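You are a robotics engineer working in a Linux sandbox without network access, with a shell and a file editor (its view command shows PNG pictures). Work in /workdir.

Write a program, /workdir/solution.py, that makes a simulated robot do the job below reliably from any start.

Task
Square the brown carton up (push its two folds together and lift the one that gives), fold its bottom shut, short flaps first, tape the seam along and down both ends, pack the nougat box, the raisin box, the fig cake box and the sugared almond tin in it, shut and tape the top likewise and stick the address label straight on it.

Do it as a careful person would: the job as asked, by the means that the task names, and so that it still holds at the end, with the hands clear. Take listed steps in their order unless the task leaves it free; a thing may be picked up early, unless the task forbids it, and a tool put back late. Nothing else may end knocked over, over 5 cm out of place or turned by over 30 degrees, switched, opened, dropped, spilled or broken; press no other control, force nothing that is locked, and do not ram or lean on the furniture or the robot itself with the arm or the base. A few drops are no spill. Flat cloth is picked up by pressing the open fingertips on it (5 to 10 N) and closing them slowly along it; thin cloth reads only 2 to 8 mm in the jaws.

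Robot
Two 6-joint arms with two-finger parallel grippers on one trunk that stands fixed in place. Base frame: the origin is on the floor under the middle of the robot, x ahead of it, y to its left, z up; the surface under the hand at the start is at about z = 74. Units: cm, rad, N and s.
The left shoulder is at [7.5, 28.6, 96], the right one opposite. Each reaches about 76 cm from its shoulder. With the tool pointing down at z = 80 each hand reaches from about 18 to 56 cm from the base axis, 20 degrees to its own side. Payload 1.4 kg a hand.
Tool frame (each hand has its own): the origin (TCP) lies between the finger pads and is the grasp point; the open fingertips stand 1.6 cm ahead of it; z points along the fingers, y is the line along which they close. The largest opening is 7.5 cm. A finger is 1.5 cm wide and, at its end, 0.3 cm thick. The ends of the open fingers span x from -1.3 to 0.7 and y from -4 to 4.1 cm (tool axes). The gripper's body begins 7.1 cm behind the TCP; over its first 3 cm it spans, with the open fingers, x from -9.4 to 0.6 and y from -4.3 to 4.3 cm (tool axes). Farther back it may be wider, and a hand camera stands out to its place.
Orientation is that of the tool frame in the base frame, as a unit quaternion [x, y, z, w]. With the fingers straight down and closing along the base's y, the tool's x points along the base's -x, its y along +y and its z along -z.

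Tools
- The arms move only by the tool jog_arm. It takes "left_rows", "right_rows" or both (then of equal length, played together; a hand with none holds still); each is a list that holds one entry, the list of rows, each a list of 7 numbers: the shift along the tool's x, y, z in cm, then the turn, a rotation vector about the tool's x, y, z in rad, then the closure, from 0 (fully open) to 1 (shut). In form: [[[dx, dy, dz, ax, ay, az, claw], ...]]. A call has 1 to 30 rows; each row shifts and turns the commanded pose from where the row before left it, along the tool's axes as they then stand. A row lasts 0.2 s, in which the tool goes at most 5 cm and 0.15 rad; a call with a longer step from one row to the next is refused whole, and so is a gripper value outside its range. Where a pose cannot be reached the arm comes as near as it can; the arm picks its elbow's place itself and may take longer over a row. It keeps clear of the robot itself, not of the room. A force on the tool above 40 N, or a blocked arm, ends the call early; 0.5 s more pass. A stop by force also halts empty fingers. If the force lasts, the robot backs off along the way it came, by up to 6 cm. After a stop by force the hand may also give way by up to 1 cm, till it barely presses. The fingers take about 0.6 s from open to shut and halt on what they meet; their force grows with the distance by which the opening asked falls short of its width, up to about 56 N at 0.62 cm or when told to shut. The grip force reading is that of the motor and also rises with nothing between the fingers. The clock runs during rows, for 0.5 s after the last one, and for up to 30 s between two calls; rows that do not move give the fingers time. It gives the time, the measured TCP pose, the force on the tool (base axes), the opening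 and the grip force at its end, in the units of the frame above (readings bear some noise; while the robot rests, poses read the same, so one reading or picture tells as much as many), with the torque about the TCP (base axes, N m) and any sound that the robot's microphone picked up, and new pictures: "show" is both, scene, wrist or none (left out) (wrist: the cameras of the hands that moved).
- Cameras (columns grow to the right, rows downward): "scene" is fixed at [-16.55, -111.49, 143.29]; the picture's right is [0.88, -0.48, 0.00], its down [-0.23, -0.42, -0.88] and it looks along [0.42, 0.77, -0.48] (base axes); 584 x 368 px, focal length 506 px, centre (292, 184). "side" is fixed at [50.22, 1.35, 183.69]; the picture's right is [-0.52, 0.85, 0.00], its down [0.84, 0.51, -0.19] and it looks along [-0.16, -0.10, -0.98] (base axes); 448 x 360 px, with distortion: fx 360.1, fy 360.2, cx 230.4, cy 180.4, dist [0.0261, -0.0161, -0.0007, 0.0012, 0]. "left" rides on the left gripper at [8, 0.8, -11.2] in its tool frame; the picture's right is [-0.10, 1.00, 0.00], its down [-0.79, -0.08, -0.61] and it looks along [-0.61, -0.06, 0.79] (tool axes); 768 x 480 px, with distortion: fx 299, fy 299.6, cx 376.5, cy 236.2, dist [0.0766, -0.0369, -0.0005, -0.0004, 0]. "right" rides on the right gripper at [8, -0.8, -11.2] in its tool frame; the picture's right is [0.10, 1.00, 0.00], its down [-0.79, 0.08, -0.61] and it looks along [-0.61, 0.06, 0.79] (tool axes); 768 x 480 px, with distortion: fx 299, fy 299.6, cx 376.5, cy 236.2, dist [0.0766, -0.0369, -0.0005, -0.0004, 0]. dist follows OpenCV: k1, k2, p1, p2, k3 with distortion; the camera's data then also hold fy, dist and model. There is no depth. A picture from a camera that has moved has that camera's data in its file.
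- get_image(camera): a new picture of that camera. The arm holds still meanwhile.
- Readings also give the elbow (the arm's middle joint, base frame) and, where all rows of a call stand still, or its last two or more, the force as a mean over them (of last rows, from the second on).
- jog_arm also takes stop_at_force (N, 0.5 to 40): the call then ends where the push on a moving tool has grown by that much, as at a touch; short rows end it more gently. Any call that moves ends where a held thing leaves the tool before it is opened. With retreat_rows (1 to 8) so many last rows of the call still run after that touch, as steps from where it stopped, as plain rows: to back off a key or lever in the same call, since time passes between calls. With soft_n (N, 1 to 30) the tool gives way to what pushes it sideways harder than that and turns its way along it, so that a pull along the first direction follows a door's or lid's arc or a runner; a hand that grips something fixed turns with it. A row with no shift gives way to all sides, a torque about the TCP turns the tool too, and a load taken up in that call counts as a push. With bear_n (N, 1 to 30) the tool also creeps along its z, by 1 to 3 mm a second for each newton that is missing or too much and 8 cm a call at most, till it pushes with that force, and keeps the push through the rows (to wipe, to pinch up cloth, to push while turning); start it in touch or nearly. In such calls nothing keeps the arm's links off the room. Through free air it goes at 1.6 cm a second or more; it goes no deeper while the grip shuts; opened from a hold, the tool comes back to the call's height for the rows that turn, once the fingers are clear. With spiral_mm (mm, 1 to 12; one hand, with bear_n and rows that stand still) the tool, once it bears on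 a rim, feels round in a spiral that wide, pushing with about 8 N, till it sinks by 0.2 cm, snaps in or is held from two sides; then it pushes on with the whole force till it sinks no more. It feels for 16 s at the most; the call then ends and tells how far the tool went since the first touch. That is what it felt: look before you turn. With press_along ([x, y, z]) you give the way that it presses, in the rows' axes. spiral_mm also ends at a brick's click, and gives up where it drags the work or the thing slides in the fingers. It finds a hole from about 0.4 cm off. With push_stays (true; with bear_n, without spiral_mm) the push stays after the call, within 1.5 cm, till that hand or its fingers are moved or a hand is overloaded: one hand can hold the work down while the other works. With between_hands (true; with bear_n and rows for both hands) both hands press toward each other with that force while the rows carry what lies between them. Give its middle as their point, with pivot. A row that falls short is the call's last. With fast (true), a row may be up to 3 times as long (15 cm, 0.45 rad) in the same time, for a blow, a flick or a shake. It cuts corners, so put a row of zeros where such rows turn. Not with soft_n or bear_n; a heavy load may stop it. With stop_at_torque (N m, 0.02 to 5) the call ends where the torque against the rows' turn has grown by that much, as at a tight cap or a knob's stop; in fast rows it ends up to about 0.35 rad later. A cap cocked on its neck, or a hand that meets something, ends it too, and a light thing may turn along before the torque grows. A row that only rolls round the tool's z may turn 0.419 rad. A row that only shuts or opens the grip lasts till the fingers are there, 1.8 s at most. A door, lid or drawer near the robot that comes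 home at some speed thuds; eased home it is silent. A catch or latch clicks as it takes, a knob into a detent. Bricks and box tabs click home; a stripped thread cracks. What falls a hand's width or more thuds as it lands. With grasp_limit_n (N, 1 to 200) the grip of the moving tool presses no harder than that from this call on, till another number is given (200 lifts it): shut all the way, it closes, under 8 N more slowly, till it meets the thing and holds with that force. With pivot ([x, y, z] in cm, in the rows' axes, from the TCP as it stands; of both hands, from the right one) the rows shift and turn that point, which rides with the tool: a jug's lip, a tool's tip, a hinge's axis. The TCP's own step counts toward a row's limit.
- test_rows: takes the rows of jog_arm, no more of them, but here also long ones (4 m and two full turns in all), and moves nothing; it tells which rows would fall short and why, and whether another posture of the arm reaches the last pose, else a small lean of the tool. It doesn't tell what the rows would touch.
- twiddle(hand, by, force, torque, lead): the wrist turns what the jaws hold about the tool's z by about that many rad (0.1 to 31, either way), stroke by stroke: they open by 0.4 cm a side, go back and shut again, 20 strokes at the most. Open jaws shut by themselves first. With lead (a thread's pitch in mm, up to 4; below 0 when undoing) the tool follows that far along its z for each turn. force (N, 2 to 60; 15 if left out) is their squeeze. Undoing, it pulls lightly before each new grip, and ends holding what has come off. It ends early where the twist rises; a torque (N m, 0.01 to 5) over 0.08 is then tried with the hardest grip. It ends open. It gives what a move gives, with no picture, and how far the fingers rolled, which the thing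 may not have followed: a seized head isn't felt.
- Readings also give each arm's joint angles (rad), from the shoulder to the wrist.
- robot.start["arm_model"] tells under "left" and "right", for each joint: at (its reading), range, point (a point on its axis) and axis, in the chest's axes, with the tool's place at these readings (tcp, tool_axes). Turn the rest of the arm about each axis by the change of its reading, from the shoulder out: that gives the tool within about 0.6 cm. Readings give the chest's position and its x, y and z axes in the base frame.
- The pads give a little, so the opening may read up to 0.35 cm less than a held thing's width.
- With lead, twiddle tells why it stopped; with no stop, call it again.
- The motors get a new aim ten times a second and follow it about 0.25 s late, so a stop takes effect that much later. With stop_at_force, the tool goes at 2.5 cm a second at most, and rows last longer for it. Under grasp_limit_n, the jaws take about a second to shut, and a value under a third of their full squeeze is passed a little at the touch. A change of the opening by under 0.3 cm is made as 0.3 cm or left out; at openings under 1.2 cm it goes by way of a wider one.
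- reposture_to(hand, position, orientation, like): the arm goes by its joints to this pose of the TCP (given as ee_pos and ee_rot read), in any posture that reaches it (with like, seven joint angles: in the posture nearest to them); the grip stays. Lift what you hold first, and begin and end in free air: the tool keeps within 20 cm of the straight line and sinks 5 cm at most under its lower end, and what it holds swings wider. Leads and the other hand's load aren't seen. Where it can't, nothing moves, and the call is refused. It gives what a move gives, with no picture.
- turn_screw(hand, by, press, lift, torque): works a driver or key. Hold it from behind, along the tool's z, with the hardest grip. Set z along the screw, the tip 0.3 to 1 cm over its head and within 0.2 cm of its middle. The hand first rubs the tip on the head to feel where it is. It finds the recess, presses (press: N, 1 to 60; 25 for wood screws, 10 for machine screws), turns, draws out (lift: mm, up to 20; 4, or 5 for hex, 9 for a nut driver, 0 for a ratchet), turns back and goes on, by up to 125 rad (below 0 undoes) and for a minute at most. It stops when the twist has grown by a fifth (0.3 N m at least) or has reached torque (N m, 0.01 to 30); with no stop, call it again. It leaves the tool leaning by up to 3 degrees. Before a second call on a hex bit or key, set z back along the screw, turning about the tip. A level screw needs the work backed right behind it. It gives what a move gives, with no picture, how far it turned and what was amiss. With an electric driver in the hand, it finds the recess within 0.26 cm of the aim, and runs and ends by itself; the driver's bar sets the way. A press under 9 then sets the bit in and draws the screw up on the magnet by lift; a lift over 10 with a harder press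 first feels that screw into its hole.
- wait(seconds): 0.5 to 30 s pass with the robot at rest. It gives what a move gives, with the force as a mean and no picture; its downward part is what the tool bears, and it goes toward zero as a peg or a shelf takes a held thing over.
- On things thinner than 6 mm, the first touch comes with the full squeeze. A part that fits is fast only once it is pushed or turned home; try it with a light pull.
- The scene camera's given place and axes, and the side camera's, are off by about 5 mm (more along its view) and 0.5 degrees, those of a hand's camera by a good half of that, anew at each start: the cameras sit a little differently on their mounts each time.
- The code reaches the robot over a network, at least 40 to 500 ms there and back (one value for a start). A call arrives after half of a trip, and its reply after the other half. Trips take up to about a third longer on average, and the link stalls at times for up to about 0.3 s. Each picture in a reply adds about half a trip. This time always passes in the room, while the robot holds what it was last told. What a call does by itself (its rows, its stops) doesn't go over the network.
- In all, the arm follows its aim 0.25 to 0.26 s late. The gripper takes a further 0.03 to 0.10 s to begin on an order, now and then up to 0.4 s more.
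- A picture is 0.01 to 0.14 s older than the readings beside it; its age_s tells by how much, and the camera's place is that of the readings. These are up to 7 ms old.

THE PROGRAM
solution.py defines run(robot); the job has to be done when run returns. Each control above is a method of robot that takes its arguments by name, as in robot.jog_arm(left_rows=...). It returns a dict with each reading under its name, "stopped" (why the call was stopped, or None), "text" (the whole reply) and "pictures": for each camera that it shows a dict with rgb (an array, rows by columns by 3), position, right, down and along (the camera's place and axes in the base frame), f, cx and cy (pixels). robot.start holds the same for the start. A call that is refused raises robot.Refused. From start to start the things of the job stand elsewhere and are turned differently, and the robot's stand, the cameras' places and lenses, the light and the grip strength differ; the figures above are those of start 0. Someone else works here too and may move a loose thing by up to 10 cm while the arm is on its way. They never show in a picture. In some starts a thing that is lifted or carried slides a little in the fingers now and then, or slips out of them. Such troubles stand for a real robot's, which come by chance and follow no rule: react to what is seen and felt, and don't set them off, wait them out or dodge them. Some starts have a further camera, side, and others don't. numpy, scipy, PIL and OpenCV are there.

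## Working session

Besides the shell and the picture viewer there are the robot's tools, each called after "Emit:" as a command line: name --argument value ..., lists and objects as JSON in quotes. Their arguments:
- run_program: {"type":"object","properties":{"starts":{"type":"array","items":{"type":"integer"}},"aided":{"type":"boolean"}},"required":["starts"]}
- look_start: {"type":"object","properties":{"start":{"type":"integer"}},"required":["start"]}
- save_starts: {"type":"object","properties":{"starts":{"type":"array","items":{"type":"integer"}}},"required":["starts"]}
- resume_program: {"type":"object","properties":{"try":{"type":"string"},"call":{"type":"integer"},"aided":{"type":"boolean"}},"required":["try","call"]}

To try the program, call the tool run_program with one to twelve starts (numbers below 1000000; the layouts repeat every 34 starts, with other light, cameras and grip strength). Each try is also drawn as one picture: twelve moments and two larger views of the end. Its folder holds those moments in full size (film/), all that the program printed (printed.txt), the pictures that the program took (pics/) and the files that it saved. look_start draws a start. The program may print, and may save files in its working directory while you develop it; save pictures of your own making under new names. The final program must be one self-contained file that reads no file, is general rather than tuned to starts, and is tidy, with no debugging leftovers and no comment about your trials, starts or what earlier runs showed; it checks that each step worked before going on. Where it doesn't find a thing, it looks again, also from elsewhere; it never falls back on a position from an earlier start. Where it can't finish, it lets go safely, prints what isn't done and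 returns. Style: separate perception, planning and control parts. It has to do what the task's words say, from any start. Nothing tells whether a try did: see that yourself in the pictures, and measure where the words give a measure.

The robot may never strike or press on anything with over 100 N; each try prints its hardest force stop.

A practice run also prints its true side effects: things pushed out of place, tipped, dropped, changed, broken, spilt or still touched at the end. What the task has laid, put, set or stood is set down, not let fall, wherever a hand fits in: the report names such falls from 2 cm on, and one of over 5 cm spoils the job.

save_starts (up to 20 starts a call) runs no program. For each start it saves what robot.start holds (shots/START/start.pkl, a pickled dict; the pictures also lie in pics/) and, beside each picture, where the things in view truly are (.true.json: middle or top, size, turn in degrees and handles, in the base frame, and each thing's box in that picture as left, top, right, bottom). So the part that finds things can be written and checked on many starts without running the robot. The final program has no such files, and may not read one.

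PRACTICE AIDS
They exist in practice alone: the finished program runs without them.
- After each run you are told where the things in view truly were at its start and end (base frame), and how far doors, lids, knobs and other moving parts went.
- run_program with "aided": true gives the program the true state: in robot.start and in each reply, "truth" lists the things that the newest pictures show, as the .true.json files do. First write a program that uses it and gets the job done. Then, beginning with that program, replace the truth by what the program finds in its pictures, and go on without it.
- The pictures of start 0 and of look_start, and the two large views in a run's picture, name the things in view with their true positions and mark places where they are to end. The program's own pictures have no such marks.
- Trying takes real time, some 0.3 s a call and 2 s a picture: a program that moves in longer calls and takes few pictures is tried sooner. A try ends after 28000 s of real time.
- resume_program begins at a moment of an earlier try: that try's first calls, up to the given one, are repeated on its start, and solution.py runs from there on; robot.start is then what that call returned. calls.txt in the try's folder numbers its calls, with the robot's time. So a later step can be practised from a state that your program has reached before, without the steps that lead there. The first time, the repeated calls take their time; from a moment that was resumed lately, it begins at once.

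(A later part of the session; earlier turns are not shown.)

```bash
    def pressing(self, share, z=0.7, force=0.0):
        stance = {}
        for hand, point in self.points.items():
            side, at = (1 if hand == 'left' else -1), self.pose(share) @ vec(*point, z)
            out, way = at - ARM_BASE[hand], self.pose(share + 0.02) @ vec(*point, z) - at
            own = vec(-0.25, 0.3 * side, 1.6)
            R = rot(Z, heading(out)) @ rot(Y, -np.interp(norm(out[:2]), (44, 68), (22, 54))) @ down(-90 * side)
            stance[hand] = Push(tip_at(at, R, own), force * (0.35 * unit(way) - Z), own)
        return stance

    def stances(self):
        return [self.pressing(share, 0.7, self.PRESS) for share in self.shares] if self.points else []

    def footprints(self):
        return [footprint(self.pose(share), *self.SIZE) for share in self.shares if 0 < share < 1]

    def stroke(self, world):
        """The plan for the points under which the carton gets farthest, with the shares of the way that it gets."""
        ring = [vec(x, y) for x in (-9, 0, 9) for y in (-15, -7, 7, 15) if x or abs(y) > 7]
        options = [dict(left=point, right=-point) for point in ring] + [{hand: vec(0, 0)} for hand in HANDS]
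        worst, turn, strokes = max(tune(world, [self]) + 0.5, 3.0), abs(wrap(self.place.yaw - self.start.yaw)), []
        for points in options:
            stroke, gone, lacks = copy.copy(self), [], []
            stroke.points = points
            for share in np.linspace(0, 1, 9):
                stroke.shares = [share]
                tips = np.array([push @ push.own for push in stroke.pressing(share).values()])
                lacks.append(np.r_[stroke.wants(world), shortfall(world.spare(tips), 3, 0.5)].max())
                if lacks[-1] > worst:
                    break
                gone.append(share)
            stroke.shares = gone
            if len(gone) > 1:
                useful = len(points) == 2 or norm(self.place.p - self.start.p) > 2.5
                strokes.append((gone[-1] * (1 if len(points) == 2 else 0.4 if turn > 3 else 1.1) * useful - 0.02 * max(lacks[:len(gone)]), stroke))
        return max(strokes, key=lambda scored: scored[0])[1] if strokes else None

'''),
('''    def first_stances(self):
        return [self.rolled(0, False, 0, 3.6)]
''','''    def follow(self, world):
        shear = math.radians(world.rest('carton')[0])
        self.start = world.place('carton') @ Pose((0.8, WIDTH / 2 - (self.GRIP - BOARD) * math.tan(shear), 0))

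    def first_stances(self):
        return [self.rolled(0, False, 0, 3.6)]
'''),
('''    HALF, DEPTH, GRIP, LEAN, TURN = LONG_WALL, 15.2, 11.0, 9, 0
''','''    HALF, DEPTH, GRIP, LEAN, TURN = LONG_WALL, 15.2, 11.0, 9, 0

    def follow(self, world):
        self.start = world.place('carton')


class Bringing(Plan):
    """One hand pinches an upright flap of the open carton (at start) and draws the carton to the place."""
    OPENING = 5.0

    @classmethod
    def options(cls, place, start, hinge):
        return (cls(place, start=start, hand=hand, grip=Pose(R=rot(Z, 90 * flap - 90)) @ tip_at(
                    (0, (SHORT_WALL, LONG_WALL)[flap % 2], hinge + 4.8), down(roll, tilt)))
                for tilt in (15, 30, 0, 45) for flap in (1, 3, 0, 2) for hand in HANDS[::-1] for roll in (0, 180))

    def follow(self, world):
        self.start = world.place('carton')

    def way(self):
        return [self.start.toward(self.place, share).shifted(Z * 0.4) @ self.grip for share in np.linspace(0, 1, 6)]

    def stances(self):
        way = self.way()
        return [{self.hand: pose} for pose in (way[0].ahead(-5), *way, way[-1].ahead(-5))]
'''),
('''    return Pose((along, 4.4, -0.6), aim(vec(s, 0, -c), vec(-1, 0, -1)))''','''    return Pose((along, HANDLE_Y, -0.6), aim(vec(s, 0, -c), vec(-1, 0, -1)))'''),
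("grip_along=(-18.3, 1.0)","grip_along=(-18.6, 1.0)"),
("(-10.3, 6.2, 0, 6.2), (-20, 4.4, 0, 2), (-26, 4.4, 0, 2.3)","(-10.1, 5.7, 0, 6.2), (-20, 3, 0, 2), (-26.5, 3, 0, 2.3)"),
('''        return super().wants(world)
        room = Room(world, 'right', hand_balls(FULL_GAP))
        pick = world.place('gun') @ GUN_ROLLER @ self.grip
        margins = [room.posture(pick.shifted(Z * z))[1] for z in (0, 5)]
        camera = (pick @ hand_balls(0)[-1, :3])[2] - TABLE
        return np.r_[super().wants(world), shortfall(margins, 0.16, 0.04), shortfall(camera, 3.6, 0.3)]
''','''        camera = GUN_ROLLER @ self.grip @ hand_balls(0)[-1, :3]
        return np.r_[super().wants(world), shortfall(camera[2], 3.6, 0.3)]
'''),
('''    def hands(self, frame, share''','''    def follow(self, world):
        self.start = world.place('carton')

    def hands(self, frame, share'''),
('''class Packing(Plan):''','''class Fetching(Plan):
    """A hand takes a thing from the place, or sets it down there; grip is its pose from the thing, spin the thing's twin."""
    OPENING, SPARE = FULL_GAP, 1.0
    hand, spin = 'left', 0

    @classmethod
    def options(cls, world, thing, grips):
        """For each grip, and each turn that leaves the thing alike."""
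        place = world.place(thing)
        facing = heading(place.p - ARM_BASE['left']) - place.yaw
        spins = sorted(range(0, 360, 15 if thing == TIN else 180), key=lambda spin: abs(wrap(spin - facing)))
        return [cls(place.spun(spin), thing=thing, grip=grip, spin=spin) for grip in grips for spin in spins]

    @property
    def pose(self):
        return self.place @ self.grip

    @property
    def hover(self):
        return self.pose.shifted(Z * 3).ahead(-4)

    def follow(self, world):
        self.place = world.place(self.thing).spun(self.spin)

    def stances(self):
        return [{self.hand: pose} for pose in (self.pose, self.hover, self.pose.shifted(Z * 7))]

    def obstacles(self, world):
        return world.blocks(self.thing)

    def crowding(self, world):
        return np.zeros(0)


class Packing(Plan):'''))
s=open('src/g_plans.py').read()
s+='''

class Schedule:
    """The plans of all the steps, each at the place where it has most room, and the part of the table that they need."""

    def __init__(self, world):
        def placed(leeway, *plans):
            tune(world, plans, vec(*leeway))
            return plans[0]

        self.square = placed((8, 10, 12), Squaring(on_table(49.5, -9, 0)))
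        self.upend = Upending(start=self.square.fold @ Pose((HEIGHT / 2 + 0.8, LENGTH / 2, 0)))
        self.tuck = {BOTTOM_UP: placed((5, 5, 8), Tucking(on_table(41.5, -3.5, 64), hinge=BOTTOM_UP), self.upend),
                     TOP_UP: placed((5, 5, 8), Tucking(on_table(41.5, -3.5, 64), hinge=TOP_UP))}
        self.seal = {BOTTOM_UP: placed((5, 6, 10), Sealing(on_table(46, -11, 0), hinge=BOTTOM_UP, sequel=Toppling.starting)),
                     TOP_UP: placed((5, 6, 10), Sealing(on_table(47, -12, 0), hinge=TOP_UP, sequel=Labelling))}
        self.topple = placed((5, 6, 10), Toppling(on_table(47.3, -4, 0), start=self.seal[BOTTOM_UP].pushed.place @ Pose(X)))
        self.right = placed((5, 6, 10), Righting(on_table(44, -4, 10), start=self.topple.place))
        self.pack = placed((6, 8, 12), Packing(on_table(40, -2.5, 55)))
        self.slide = placed((), Sliding(self.square.place, start=world.place('carton')))
        plans = [self.square, self.upend, *self.tuck.values(), *self.seal.values(), self.topple, self.right, self.pack]
        moves = [(self.right, self.pack)] + [(self.tuck[hinge], self.seal[hinge]) for hinge in self.tuck]
        self.footprints = [block for plan in plans + [self.slide] for block in plan.footprints()]
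        self.footprints += [footprint(a.place.toward(b.place, share)) for a, b in moves for share in (0.3, 0.6)]
        balls = np.vstack([plan.taken(world) for plan in plans])
        self.balls = balls[balls[:, 2] - balls[:, 3] < TABLE + 9]

    def room(self, points):
        """From the points to what the carton and the arms will take up."""
        arms = spatial.distance.cdist(points.reshape(-1, 3), self.balls[:, :3]) - self.balls[:, 3]
        return np.minimum(distances(self.footprints, points).min(-1), arms.min(1).reshape(points.shape[:-1]))

    def packing_grip(self, world, name):
        return best_of(world, Fetching.options(world, name, [self.pack.grip(name)]))

    def misplaced(self, world, name):
        """Whether one of the goods is in the way, or out of reach for the grip in which it is packed."""
        return self.room(rim(world.blocks_of(name))).min() < 2.2 or self.packing_grip(world, name).lack > 2.5

    def parking(self, world, take):
        """The plan for setting the thing that has been taken so down at a free place, from which it can be packed."""
        name, (length, width, height) = take.thing, GOODS[take.thing][0]
        spots = [(x, y, heading(vec(x, y, 0) - ARM_BASE['left']) + turn)
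                 for x in np.arange(20, 58, 1.5) for y in np.arange(4, 62, 1.5) for turn in (0, -35, 35, -70, 70)]
        outline = np.array([(u * length / 2, v * width / 2, height) for u in (-1, 0, 1) for v in (-1, 1)])
        points = np.array([on_table(*spot) @ outline for spot in spots])
        others = world.blocks(name, 'carton')
        lacks = np.max([(4 - self.room(points).min(1)) / 0.7, (4.5 - distances(others, points - Z * (height - 1)).min((1, 2))) / 0.9,
                        (2 - world.spare(points).min(1)) / 0.6, (norm((points.mean(1) - ARM_BASE['left'])[:, :2]) - 42) / 3], 0)
        lacks, best = np.maximum(lacks, 0), None
        for i in np.argsort(lacks + norm(points.mean(1) - take.place.p) / 100)[:250]:
            if best and best.lack < lacks[i] + 0.3:
                break
            put, again = (Fetching(on_table(*spots[i]), thing=name, grip=grip) for grip in (take.grip, self.pack.grip(name)))
            put.lack = max(lacks[i], put.wants(world).max(), again.wants(world).max())
            best = put if not best or put.lack < best.lack else best
        return best
'''
s=s.replace('''    INSET, GRIP = 3.0, 12.5

''','''    INSET, GRIP = 3.0, 12.5

    @classmethod
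    def starting(cls, start):
        return cls(start=start)

''').replace("first, moves = plans[0].place, 0 if leeway is None else 3\n\n    place_of","first, moves = plans[0].place, len(leeway)\n    place_of").replace("def tune(world, plans, leeway=None):","def tune(world, plans, leeway=()):")
open('src/g_plans.py','w').write(s)
sub('src/a_geometry.py',("from scipy import ndimage, optimize","from scipy import ndimage, optimize, spatial"),("import copy\n","import contextlib\nimport copy\n"))
sub('src/i_eyes.py',("(30, 14, 97, -20, -5, 30)","(32, 14, 97, -20, 2, 30)"),
('''    def survey(self):''','''    def see(self, name, *hands, others=()):
        """Looks at a thing with these hands' cameras and the fixed ones; gives the views, or None if it does not show."""
        views = self.views(*hands)
        found = self.world.update(views, name, *others)
        if not found and name not in self.world.held and self.world.shapes[name] is LOOKS[name][0] and not self.world.rest(name).size:
            found = self.find(views, name)
        return views if found else None

    def find(self, views, name):
        """Searches the whole table for a thing that has gone from its place."""
        shape, numbers = self.world.shapes[name], self.world.belief[name]
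        if not self.world.find(views, name):
            self.world.put(name, shape, numbers, np.full(len(numbers), 2.0))
            return False
        return True

    def seek(self, name):
        """Looks for a thing from one place after another, with the hands that are empty."""
        hands = [hand for hand in HANDS if not self.rig.arms[hand].weight]
        for look in (self.REST, *self.ROUNDS[0][:-1], *self.ROUNDS[1][:-1]):
            look = (*look[:2], max(look[2], 103), *look[3:])
            for hand in hands:
                with contextlib.suppress(Trouble):
                    self.rig.travel(hand, look_pose(hand, *look), 0)
            if self.see(name, *hands):
                return
        raise Trouble(f'the {name} is not to be seen')

    def survey(self):'''))
E
cat > src/j_skills.py <<'E'


# ======================================================================================================================
# Control: the steps of the job
# ======================================================================================================================
class Skill:
    """Steps that share the rig, the eyes and the schedule."""

    def __init__(self, rig, eyes, schedule):
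        self.rig, self.eyes, self.world, self.schedule = rig, eyes, rig.world, schedule

    @property
    def flaps(self):
        return self.world.rest('carton')[1:]

    def insist(self, step, *arguments, tries=3):
        """Takes a step; after trouble, frees the hands, looks again and takes it anew."""
        for left in range(tries)[::-1]:
            try:
                return step(*arguments)
            except Trouble:
                if not left:
                    raise
                self.back_off()
                self.world.expect('carton', spread=1.5)
                self.eyes.seek('carton')

    def back_off(self):
        """Frees the hands from whatever they touch; a thing that they carry stays in them."""
        rig = self.rig
        for hand, arm in rig.arms.items():
            with contextlib.suppress(Trouble):
                arm.point = TIP
                rig.lift(0.5, hand)
                if arm.weight:
                    rig.move(**{hand: rig.at(hand).shifted(Z * 6)})
                elif norm(rig.at(hand).p - look_pose(hand, *Eyes.REST).p) > 3:
                    pinching = arm.aim.claw == 1 and arm.gap > 0.12
                    rig.move(**{hand: max(1 - (arm.gap + 2) / FULL_GAP, 0) if pinching else ()}, rest=3)
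                    rig.move(**{hand: [rig.at(hand).ahead(-4), rig.at(hand).ahead(-6).shifted(Z * 2)]}, speed=6)

    def fitted(self, plan):
        """The plan, suited to where its thing now is."""
        plan = copy.copy(plan)
        plan.follow(self.world)
        tune(self.world, [plan])
        return plan

    def approach(self, plan, stance, claw, alone=True):
        """Brings the hands to stance(), which hangs on the plan; looks from there, and corrects both."""
        for _ in range(3):
            goals = stance()
            self.eyes.rest(*(hand for hand in HANDS if alone and hand not in goals))
            for hand in sorted(goals, reverse=True):
                self.rig.travel(hand, goals[hand], claw)
            if not self.eyes.see(plan.thing, *goals):
                self.eyes.seek(plan.thing)
            plan.follow(self.world)
            if all(norm(self.rig.goal(hand).p - pose.p) < 2 for hand, pose in stance().items()):
                return self.rig.reach(**stance())
        raise Trouble(f'the {plan.thing} does not keep its place')

    def pinch(self, force, *hands):
        self.rig.grip(force, *hands)
        check(all(0.1 < self.rig.gap(hand) < 1.0 for hand in hands), 'a flap is not between the fingers')

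    def bring(self, plan, hinge):
        """Draws the open carton to the plan's place, unless it stands well for it."""
        rig = self.rig
        if suits(self.world, plan):
            return
        move = best_of(self.world, Bringing.options(plan.place, self.world.place('carton'), hinge))
        hand = move.hand
        self.approach(move, lambda: {hand: (move.start @ move.grip).ahead(-5)}, 0.3)
        rig.reach(**{hand: move.start @ move.grip})
        self.pinch(30, hand)
        self.world.expect('carton', move.place, 1.0)
        rig.reach(**{hand: move.way() + [move.place @ move.grip]}, speed=7)
        rig.move(**{hand: 0.6}, rest=3)
        rig.move(**{hand: (move.place @ move.grip).ahead(-5)})


class Erecting(Skill):
    """From the flat carton to one that stands with its bottom up, and from there, once that is taped, to one with its top up."""

    def slide(self):
        rig, world = self.rig, self.world
        for _ in range(7):
            if suits(world, self.schedule.square):
                return
            stroke = Sliding(self.schedule.square.place, start=world.place('carton')).stroke(world)
            check(stroke, 'the flat carton cannot be slid')
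            self.approach(stroke, lambda: stroke.pressing(0, 4), 1)
            hands, end = list(stroke.points), stroke.shares[-1]
            rig.reach(**stroke.pressing(0, 2))
            rig.move(**stroke.pressing(0, 0.7, stroke.PRESS), speed=3)
            world.expect('carton', stroke.pose(end), 1.5)
            rig.move(**{hand: [stroke.pressing(share, 0.7, stroke.PRESS)[hand] for share in stroke.shares] for hand in hands}, speed=6)
            rig.track(**stroke.pressing(end, 0.7, stroke.PRESS), tries=2)
            rig.lift(5, *hands)
            check(self.eyes.see('carton', *hands), 'the flat carton is not to be seen')

    def square(self):
        rig, world = self.rig, self.world
        if not world.rest('carton').size or world.rest('carton')[0] > 75:
            world.expect('carton', rest=())
            self.slide()
        plan = self.fitted(self.schedule.square)
        pinned, felt, angle = self.take_flat(plan) if not world.rest('carton').size else self.take_raised(plan)
        rig.move(right=[plan.lift(at, felt) for at in (25, 45, 65, 87) if at > angle] or (), speed=7)
        world.expect('carton', rest=[5])
        for attempt in range(4):
            rig.move(right=[plan.lift(at, felt) for at in np.linspace(87, 138, 4)], rest=10)
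            rig.move(right=[plan.lift(at, felt, 0) for at in (125, 105, 87, 68)], rest=2)
            if attempt:
                self.see_shear()
                if not 6 < world.rest('carton')[0] < 25:
                    break
        rig.move(left=[pinned.shifted(Z * 0.5), pinned.ahead(-3), pinned.ahead(-7).shifted(Z)], speed=5)
        check(abs(world.rest('carton')[0]) < 12, 'the carton does not stay square')

    def take_flat(self, plan):
        """Pins the lower side by the rim of a flap, feels for the right fold and raises it a little."""
        rig = self.rig
        self.approach(plan, lambda: dict(left=plan.pin(-9.5, 2.5), right=plan.edge(-17.5, 2.5)), 1)
        rig.move(left=plan.pin(-9.3, 1.6), right=plan.edge(-17, 1.4))
        rig.skim('left', plan.fold.R[:, 0], 2.7, 0.6)
        pinned = rig.goal('left').shifted(Z * -0.3)
        rig.move(left=Push(pinned, plan.fold.R @ vec(0.5, 0, -9)), speed=2, rest=2)
        met = rig.skim('right', plan.fold.R[:, 1], 3.6, 0.3)
        check(met, 'the fold was not felt')
        felt = (plan.fold.inv() @ met @ plan.RIGHT_TIP)[1:]
        rig.move(right=plan.lift(0, felt), speed=2.5)
        rig.move(right=[plan.lift(angle, felt) for angle in (5, 12, 25)], speed=4)
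        return pinned, felt, 25

    def take_raised(self, plan):
        """Pins the lower side of the carton that is part way up, and sets the right fingers under its wall."""
        rig, felt, angle = self.rig, (-15.3, 0.3), 90 - self.world.rest('carton')[0]
        self.approach(plan, lambda: dict(left=plan.pin(-9.5, 2.5), right=plan.lift(min(angle, 87) - 14, felt, 0)), 1)
        pinned = plan.pin(-6.6, 0.3)
        rig.move(left=[plan.pin(-6.6, 1.2), Push(pinned, Z * -9)], speed=3, rest=2)
        return pinned, felt, angle - 14

    def see_shear(self):
        """Finds how far the walls are up, whatever has become of them."""
        views, place, tries = self.eyes.views(*HANDS), self.world.place('carton'), []
        for shear in (5, 30, 55, 85):
            self.world.put('carton', lying_carton, (*place.p[:2], place.yaw, shear), (1, 1, 3, 8))
            tries.append((self.world.fit(views, ['carton']), shear))
            if tries[-1][0].support('carton')[1] > 0.62:
                break
        fit, shear = max(tries, key=lambda tried: tried[0].score * tried[0].support('carton')[1])
        self.world.put('carton', lying_carton, (*place.p[:2], place.yaw, shear), (1, 1, 3, 8))
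        self.world.learn(fit)

    def roll_up(self, plan, hinge):
        """Rolls the lying carton onto its far end by its side flaps, taking a new grip half way."""
        rig, plan = self.rig, self.fitted(plan)
        self.approach(plan, lambda: plan.rolled(0, False, 0, 3.6), 0.55)
        rig.reach(**plan.rolled(0, False), speed=5)
        self.pinch(10, *HANDS)
        rig.both([plan.rolled(turn, False, 0.8) for turn in range(10, 50, 10)] + [plan.rolled(50, False, 0.3)])
        for hand in HANDS:
            rig.move(**{hand: 0.6}, rest=2)
            rig.reach(**{hand: plan.rolled(50, True, 0.3)[hand]}, speed=8)
            self.pinch(10, hand)
        rig.both([plan.rolled(turn, True, 1.0) for turn in range(60, 91, 10)] + [plan.rolled(90, True)], rest=2)
        self.world.expect('carton', plan.place, 1.0, partial(standing_carton, hinge), np.zeros(5))
        rig.move(0.6, 0.6, rest=3)
        rig.both([plan.rolled(90, True, 0, 5)], speed=6)
        check(self.eyes.see('carton', *HANDS), 'the carton does not stand')

    def topple(self):
        """Lifts the upturned carton by its near end, so that it swings round, and lays it on its far wall."""
        rig, plan, force = self.rig, self.fitted(self.schedule.topple), 6.0
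        self.approach(plan, lambda: plan.taking(0.8, 0, 5), 0)
        rig.reach(**plan.taking(1.0))
        rig.move(**plan.taking(), speed=4)
        rig.move(**plan.taking(0, force), speed=3)
        rig.both([plan.lifting(share, force) for share in np.linspace(0.1, 1, 10)], speed=6, rest=6)
        rig.both([plan.lowering(ahead, z, 0, force) for ahead, z in ((5.5, 1.7), (2.5, 1.0), (0, 0))], speed=3)
        self.world.expect('carton', plan.place, 1.5, toppled_carton, ())
        rig.move(**plan.lowering(0, 0, 0.6), speed=3)
        rig.both([plan.lowering(0, 0, 1.2, 0, 2), plan.lowering(0, 0, 1, 0, 6)])
        check(self.eyes.see('carton', *HANDS), 'the carton does not lie on its end wall')


class Closing(Skill):
    """Shuts the upper flaps, short ones first, and tapes the seam."""

    def crease(self, hinge, flap):
        """Bends a short flap in a pinch, so that its crease is no longer stiff."""
        rig = self.rig
        self.insist(self.bring, self.schedule.tuck[hinge], hinge)
        plan = self.fitted(self.schedule.tuck[hinge])
        self.approach(plan, lambda: dict(left=plan.short_pinch(flap, 0, 5.8)), 0.4)
        if self.flaps[flap] > 18:
            return
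        rig.reach(left=plan.short_pinch(flap, 0), speed=8)
        self.pinch(45, 'left')
        self.world.expect('carton', spread=0.8)
        self.world.bent({flap: 28})
        rig.move(left=[plan.short_pinch(flap, angle) for angle in (13, 25, 40, 52)], rest=12)
        rig.move(left=plan.short_pinch(flap, 28))
        rig.move(left=0.6, rest=2)
        rig.move(left=[plan.short_pinch(flap, 28, 3), plan.short_pinch(flap, 20, 7)])

    def fold(self, plan, pair, force, angles, rests):
        """Pushes two facing flaps in at once; they spring back to about the rests (flap: angle)."""
        rig = self.rig
        self.approach(plan, lambda: pair(22, 0, 4.5, 1), 0.3)
        rig.move(**pair(22), speed=4)
        self.world.expect('carton', spread=0.8)
        self.world.bent(rests)
        for angle in angles:
            check(rig.track(**pair(angle, force), within=0.7) < 2.5, 'the flaps do not give')
        rig.wait(2.5)

    def fold_shorts(self, hinge):
        plan = self.fitted(self.schedule.tuck[hinge])
        self.fold(plan, plan.shorts, 3.1, (38, 55, 75, 98, 122 if hinge == BOTTOM_UP else 110), {0: 74, 2: 74})
        self.rig.both([plan.shorts(75), plan.shorts(45, 0, 0, 2), plan.shorts(0, 0, 4, 2)])
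        check(self.eyes.see('carton', *HANDS) and min(self.flaps[::2]) > 50, 'the short flaps are not down')

    def take_long(self, plan, flap, place):
        """Pinches a long flap's end, and by it carries the carton to the place."""
        rig, lead = self.rig, 6 * (flap == 3)
        self.approach(plan, lambda: dict(right=plan.long_pinch(flap, 0, lead).ahead(-6.5)), 0.45)
        rig.reach(right=plan.long_pinch(flap, 0, lead), speed=8)
        rig.move(right=(plan.long_pinch(flap, 3, 2), 1), rest=5, grasp_limit_n=45)
        check(0.1 < rig.gap('right') < 1.0, 'a long flap is not between the fingers')
        shares = np.linspace(0, 1, 3 + int(plan.place.gap(place)[1] / 0.25))
        way = [plan.at(plan.place.toward(place, share).shifted(Z * 0.3)).long_pinch(flap, 3) for share in shares]
        self.world.expect('carton', place, 0.8)
        rig.reach(right=way + [plan.at(place).long_pinch(flap, 3)], speed=8)
        plan.place = place

    def bend_long(self, plan, flap, *angles):
        for angle in angles:
            self.rig.track(right=Push(plan.long_pinch(flap, angle, 2), -Z), tries=1)

    def leave_long(self, plan, flap):
        rig, sprung = self.rig, plan.long_pinch(flap, 44)
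        rig.wait(3)
        rig.move(right=sprung, speed=6)
        rig.move(right=0.65, rest=2)
        rig.move(right=[sprung.ahead(-3.6), sprung.ahead(-4.6).shifted(Z * 1.5)])
        self.world.expect('carton', spread=0.8)
        self.world.bent({flap: 39, 0: 88, 2: 88}, 7)
        check(self.eyes.see('carton', 'right') and self.flaps[flap] > 22, 'a long flap has not stayed in')

    def tuck(self, hinge):
        """Bends the near long flap in while the left fingers hold both short flaps down."""
        rig, plan = self.rig, copy.copy(self.schedule.tuck[hinge])
        plan.follow(self.world)
        self.take_long(plan, 1, self.schedule.tuck[hinge].place)
        rig.travel('left', plan.hold(2.5, 14, 5, 15), 1)
        rig.reach(left=[plan.hold(2.5, 5, 5, 8), plan.hold(3, -6, 4.5)], speed=8)
        rig.move(left=Push(plan.hold(3.2, -6, -1.2), Z * -2.5), speed=5)
        self.bend_long(plan, 1, 20, 38)
        rig.move(left=[plan.hold(3.2, -6, 2), plan.hold(3, 5, 3, 8), plan.hold(3, 16, 4, 15)])
        self.bend_long(plan, 1, 54, 70)
        self.leave_long(plan, 1)

    def turn_and_bend(self, hinge):
        """Swings the carton lengthwise by its far long flap, and bends that in."""
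        plan = copy.copy(self.schedule.seal[hinge])
        plan.follow(self.world)
        self.take_long(plan, 3, self.schedule.seal[hinge].place)
        self.bend_long(plan, 3, 25, 50, 70)
        self.leave_long(plan, 3)

    def fold_longs(self, hinge):
        plan = self.fitted(self.schedule.seal[hinge])
        self.fold(plan, plan.longs, 4.8, (45, 60, 75, 84), {1: 52, 3: 52})
        self.rig.both([plan.longs(70), plan.longs(45, 0, 0, 1), plan.longs(30, 0, 3, 2)])
        check(self.eyes.see('carton', *HANDS) and min(self.flaps[1::2]) > 36, 'the long flaps are not down')


class Handling(Skill):
    """Takes things up, and sets them down."""

    def take(self, plan, force, width, weight, balls):
        rig, hand = self.rig, plan.hand
        self.world.expect(plan.thing)
        self.approach(plan, lambda: {hand: plan.hover}, 0)
        rig.reach(**{hand: plan.pose.shifted(Z * 2).ahead(-0.7)})
        rig.reach(**{hand: plan.pose}, speed=4)
        rig.grip(force, hand)
        check(abs(rig.gap(hand) - width) < 0.7, f'the {plan.thing} is not between the fingers')
        rig.arms[hand].carry(weight, plan.grip.inv().p + 2.5 * plan.grip.R[2], balls)
        self.world.take(plan.thing, plan.pose.inv() @ rig.at(hand) @ plan.grip.inv() @ plan.grip and plan.grip)
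        rig.move(**{hand: plan.pose.shifted(Z * 8)})

    def lower(self, hand, way):
        """Lowers what the hand carries along the way, and stops pulling it up."""
        rig = self.rig
        for pose in way[:-1]:
            rig.move(**{hand: pose}, speed=7)
            check(norm(rig.arms[hand].error) < 2.0, 'something is in the way')
            rig.settle(hand, within=0.3, tries=1)
        rig.move(**{hand: way[-1]}, speed=3)
        rig.arms[hand].carry()
        rig.move(**{hand: ()})

    def set_down(self, plan, claw=0):
        rig, hand = self.rig, plan.hand
        pose = plan.place @ self.world.place(plan.thing).inv()
        rig.travel(hand, pose.shifted(Z * 7))
        self.lower(hand, [pose.shifted(Z * z) for z in (5, 1.5, 0.1)])
        self.world.expect(plan.thing, plan.place, rest=())
        rig.move(**{hand: claw}, rest=3)
        rig.move(**{hand: [pose.shifted(Z * 2).ahead(-0.7), pose.shifted(Z * 3).ahead(-4)]})
E
```

```text
(no output)
```

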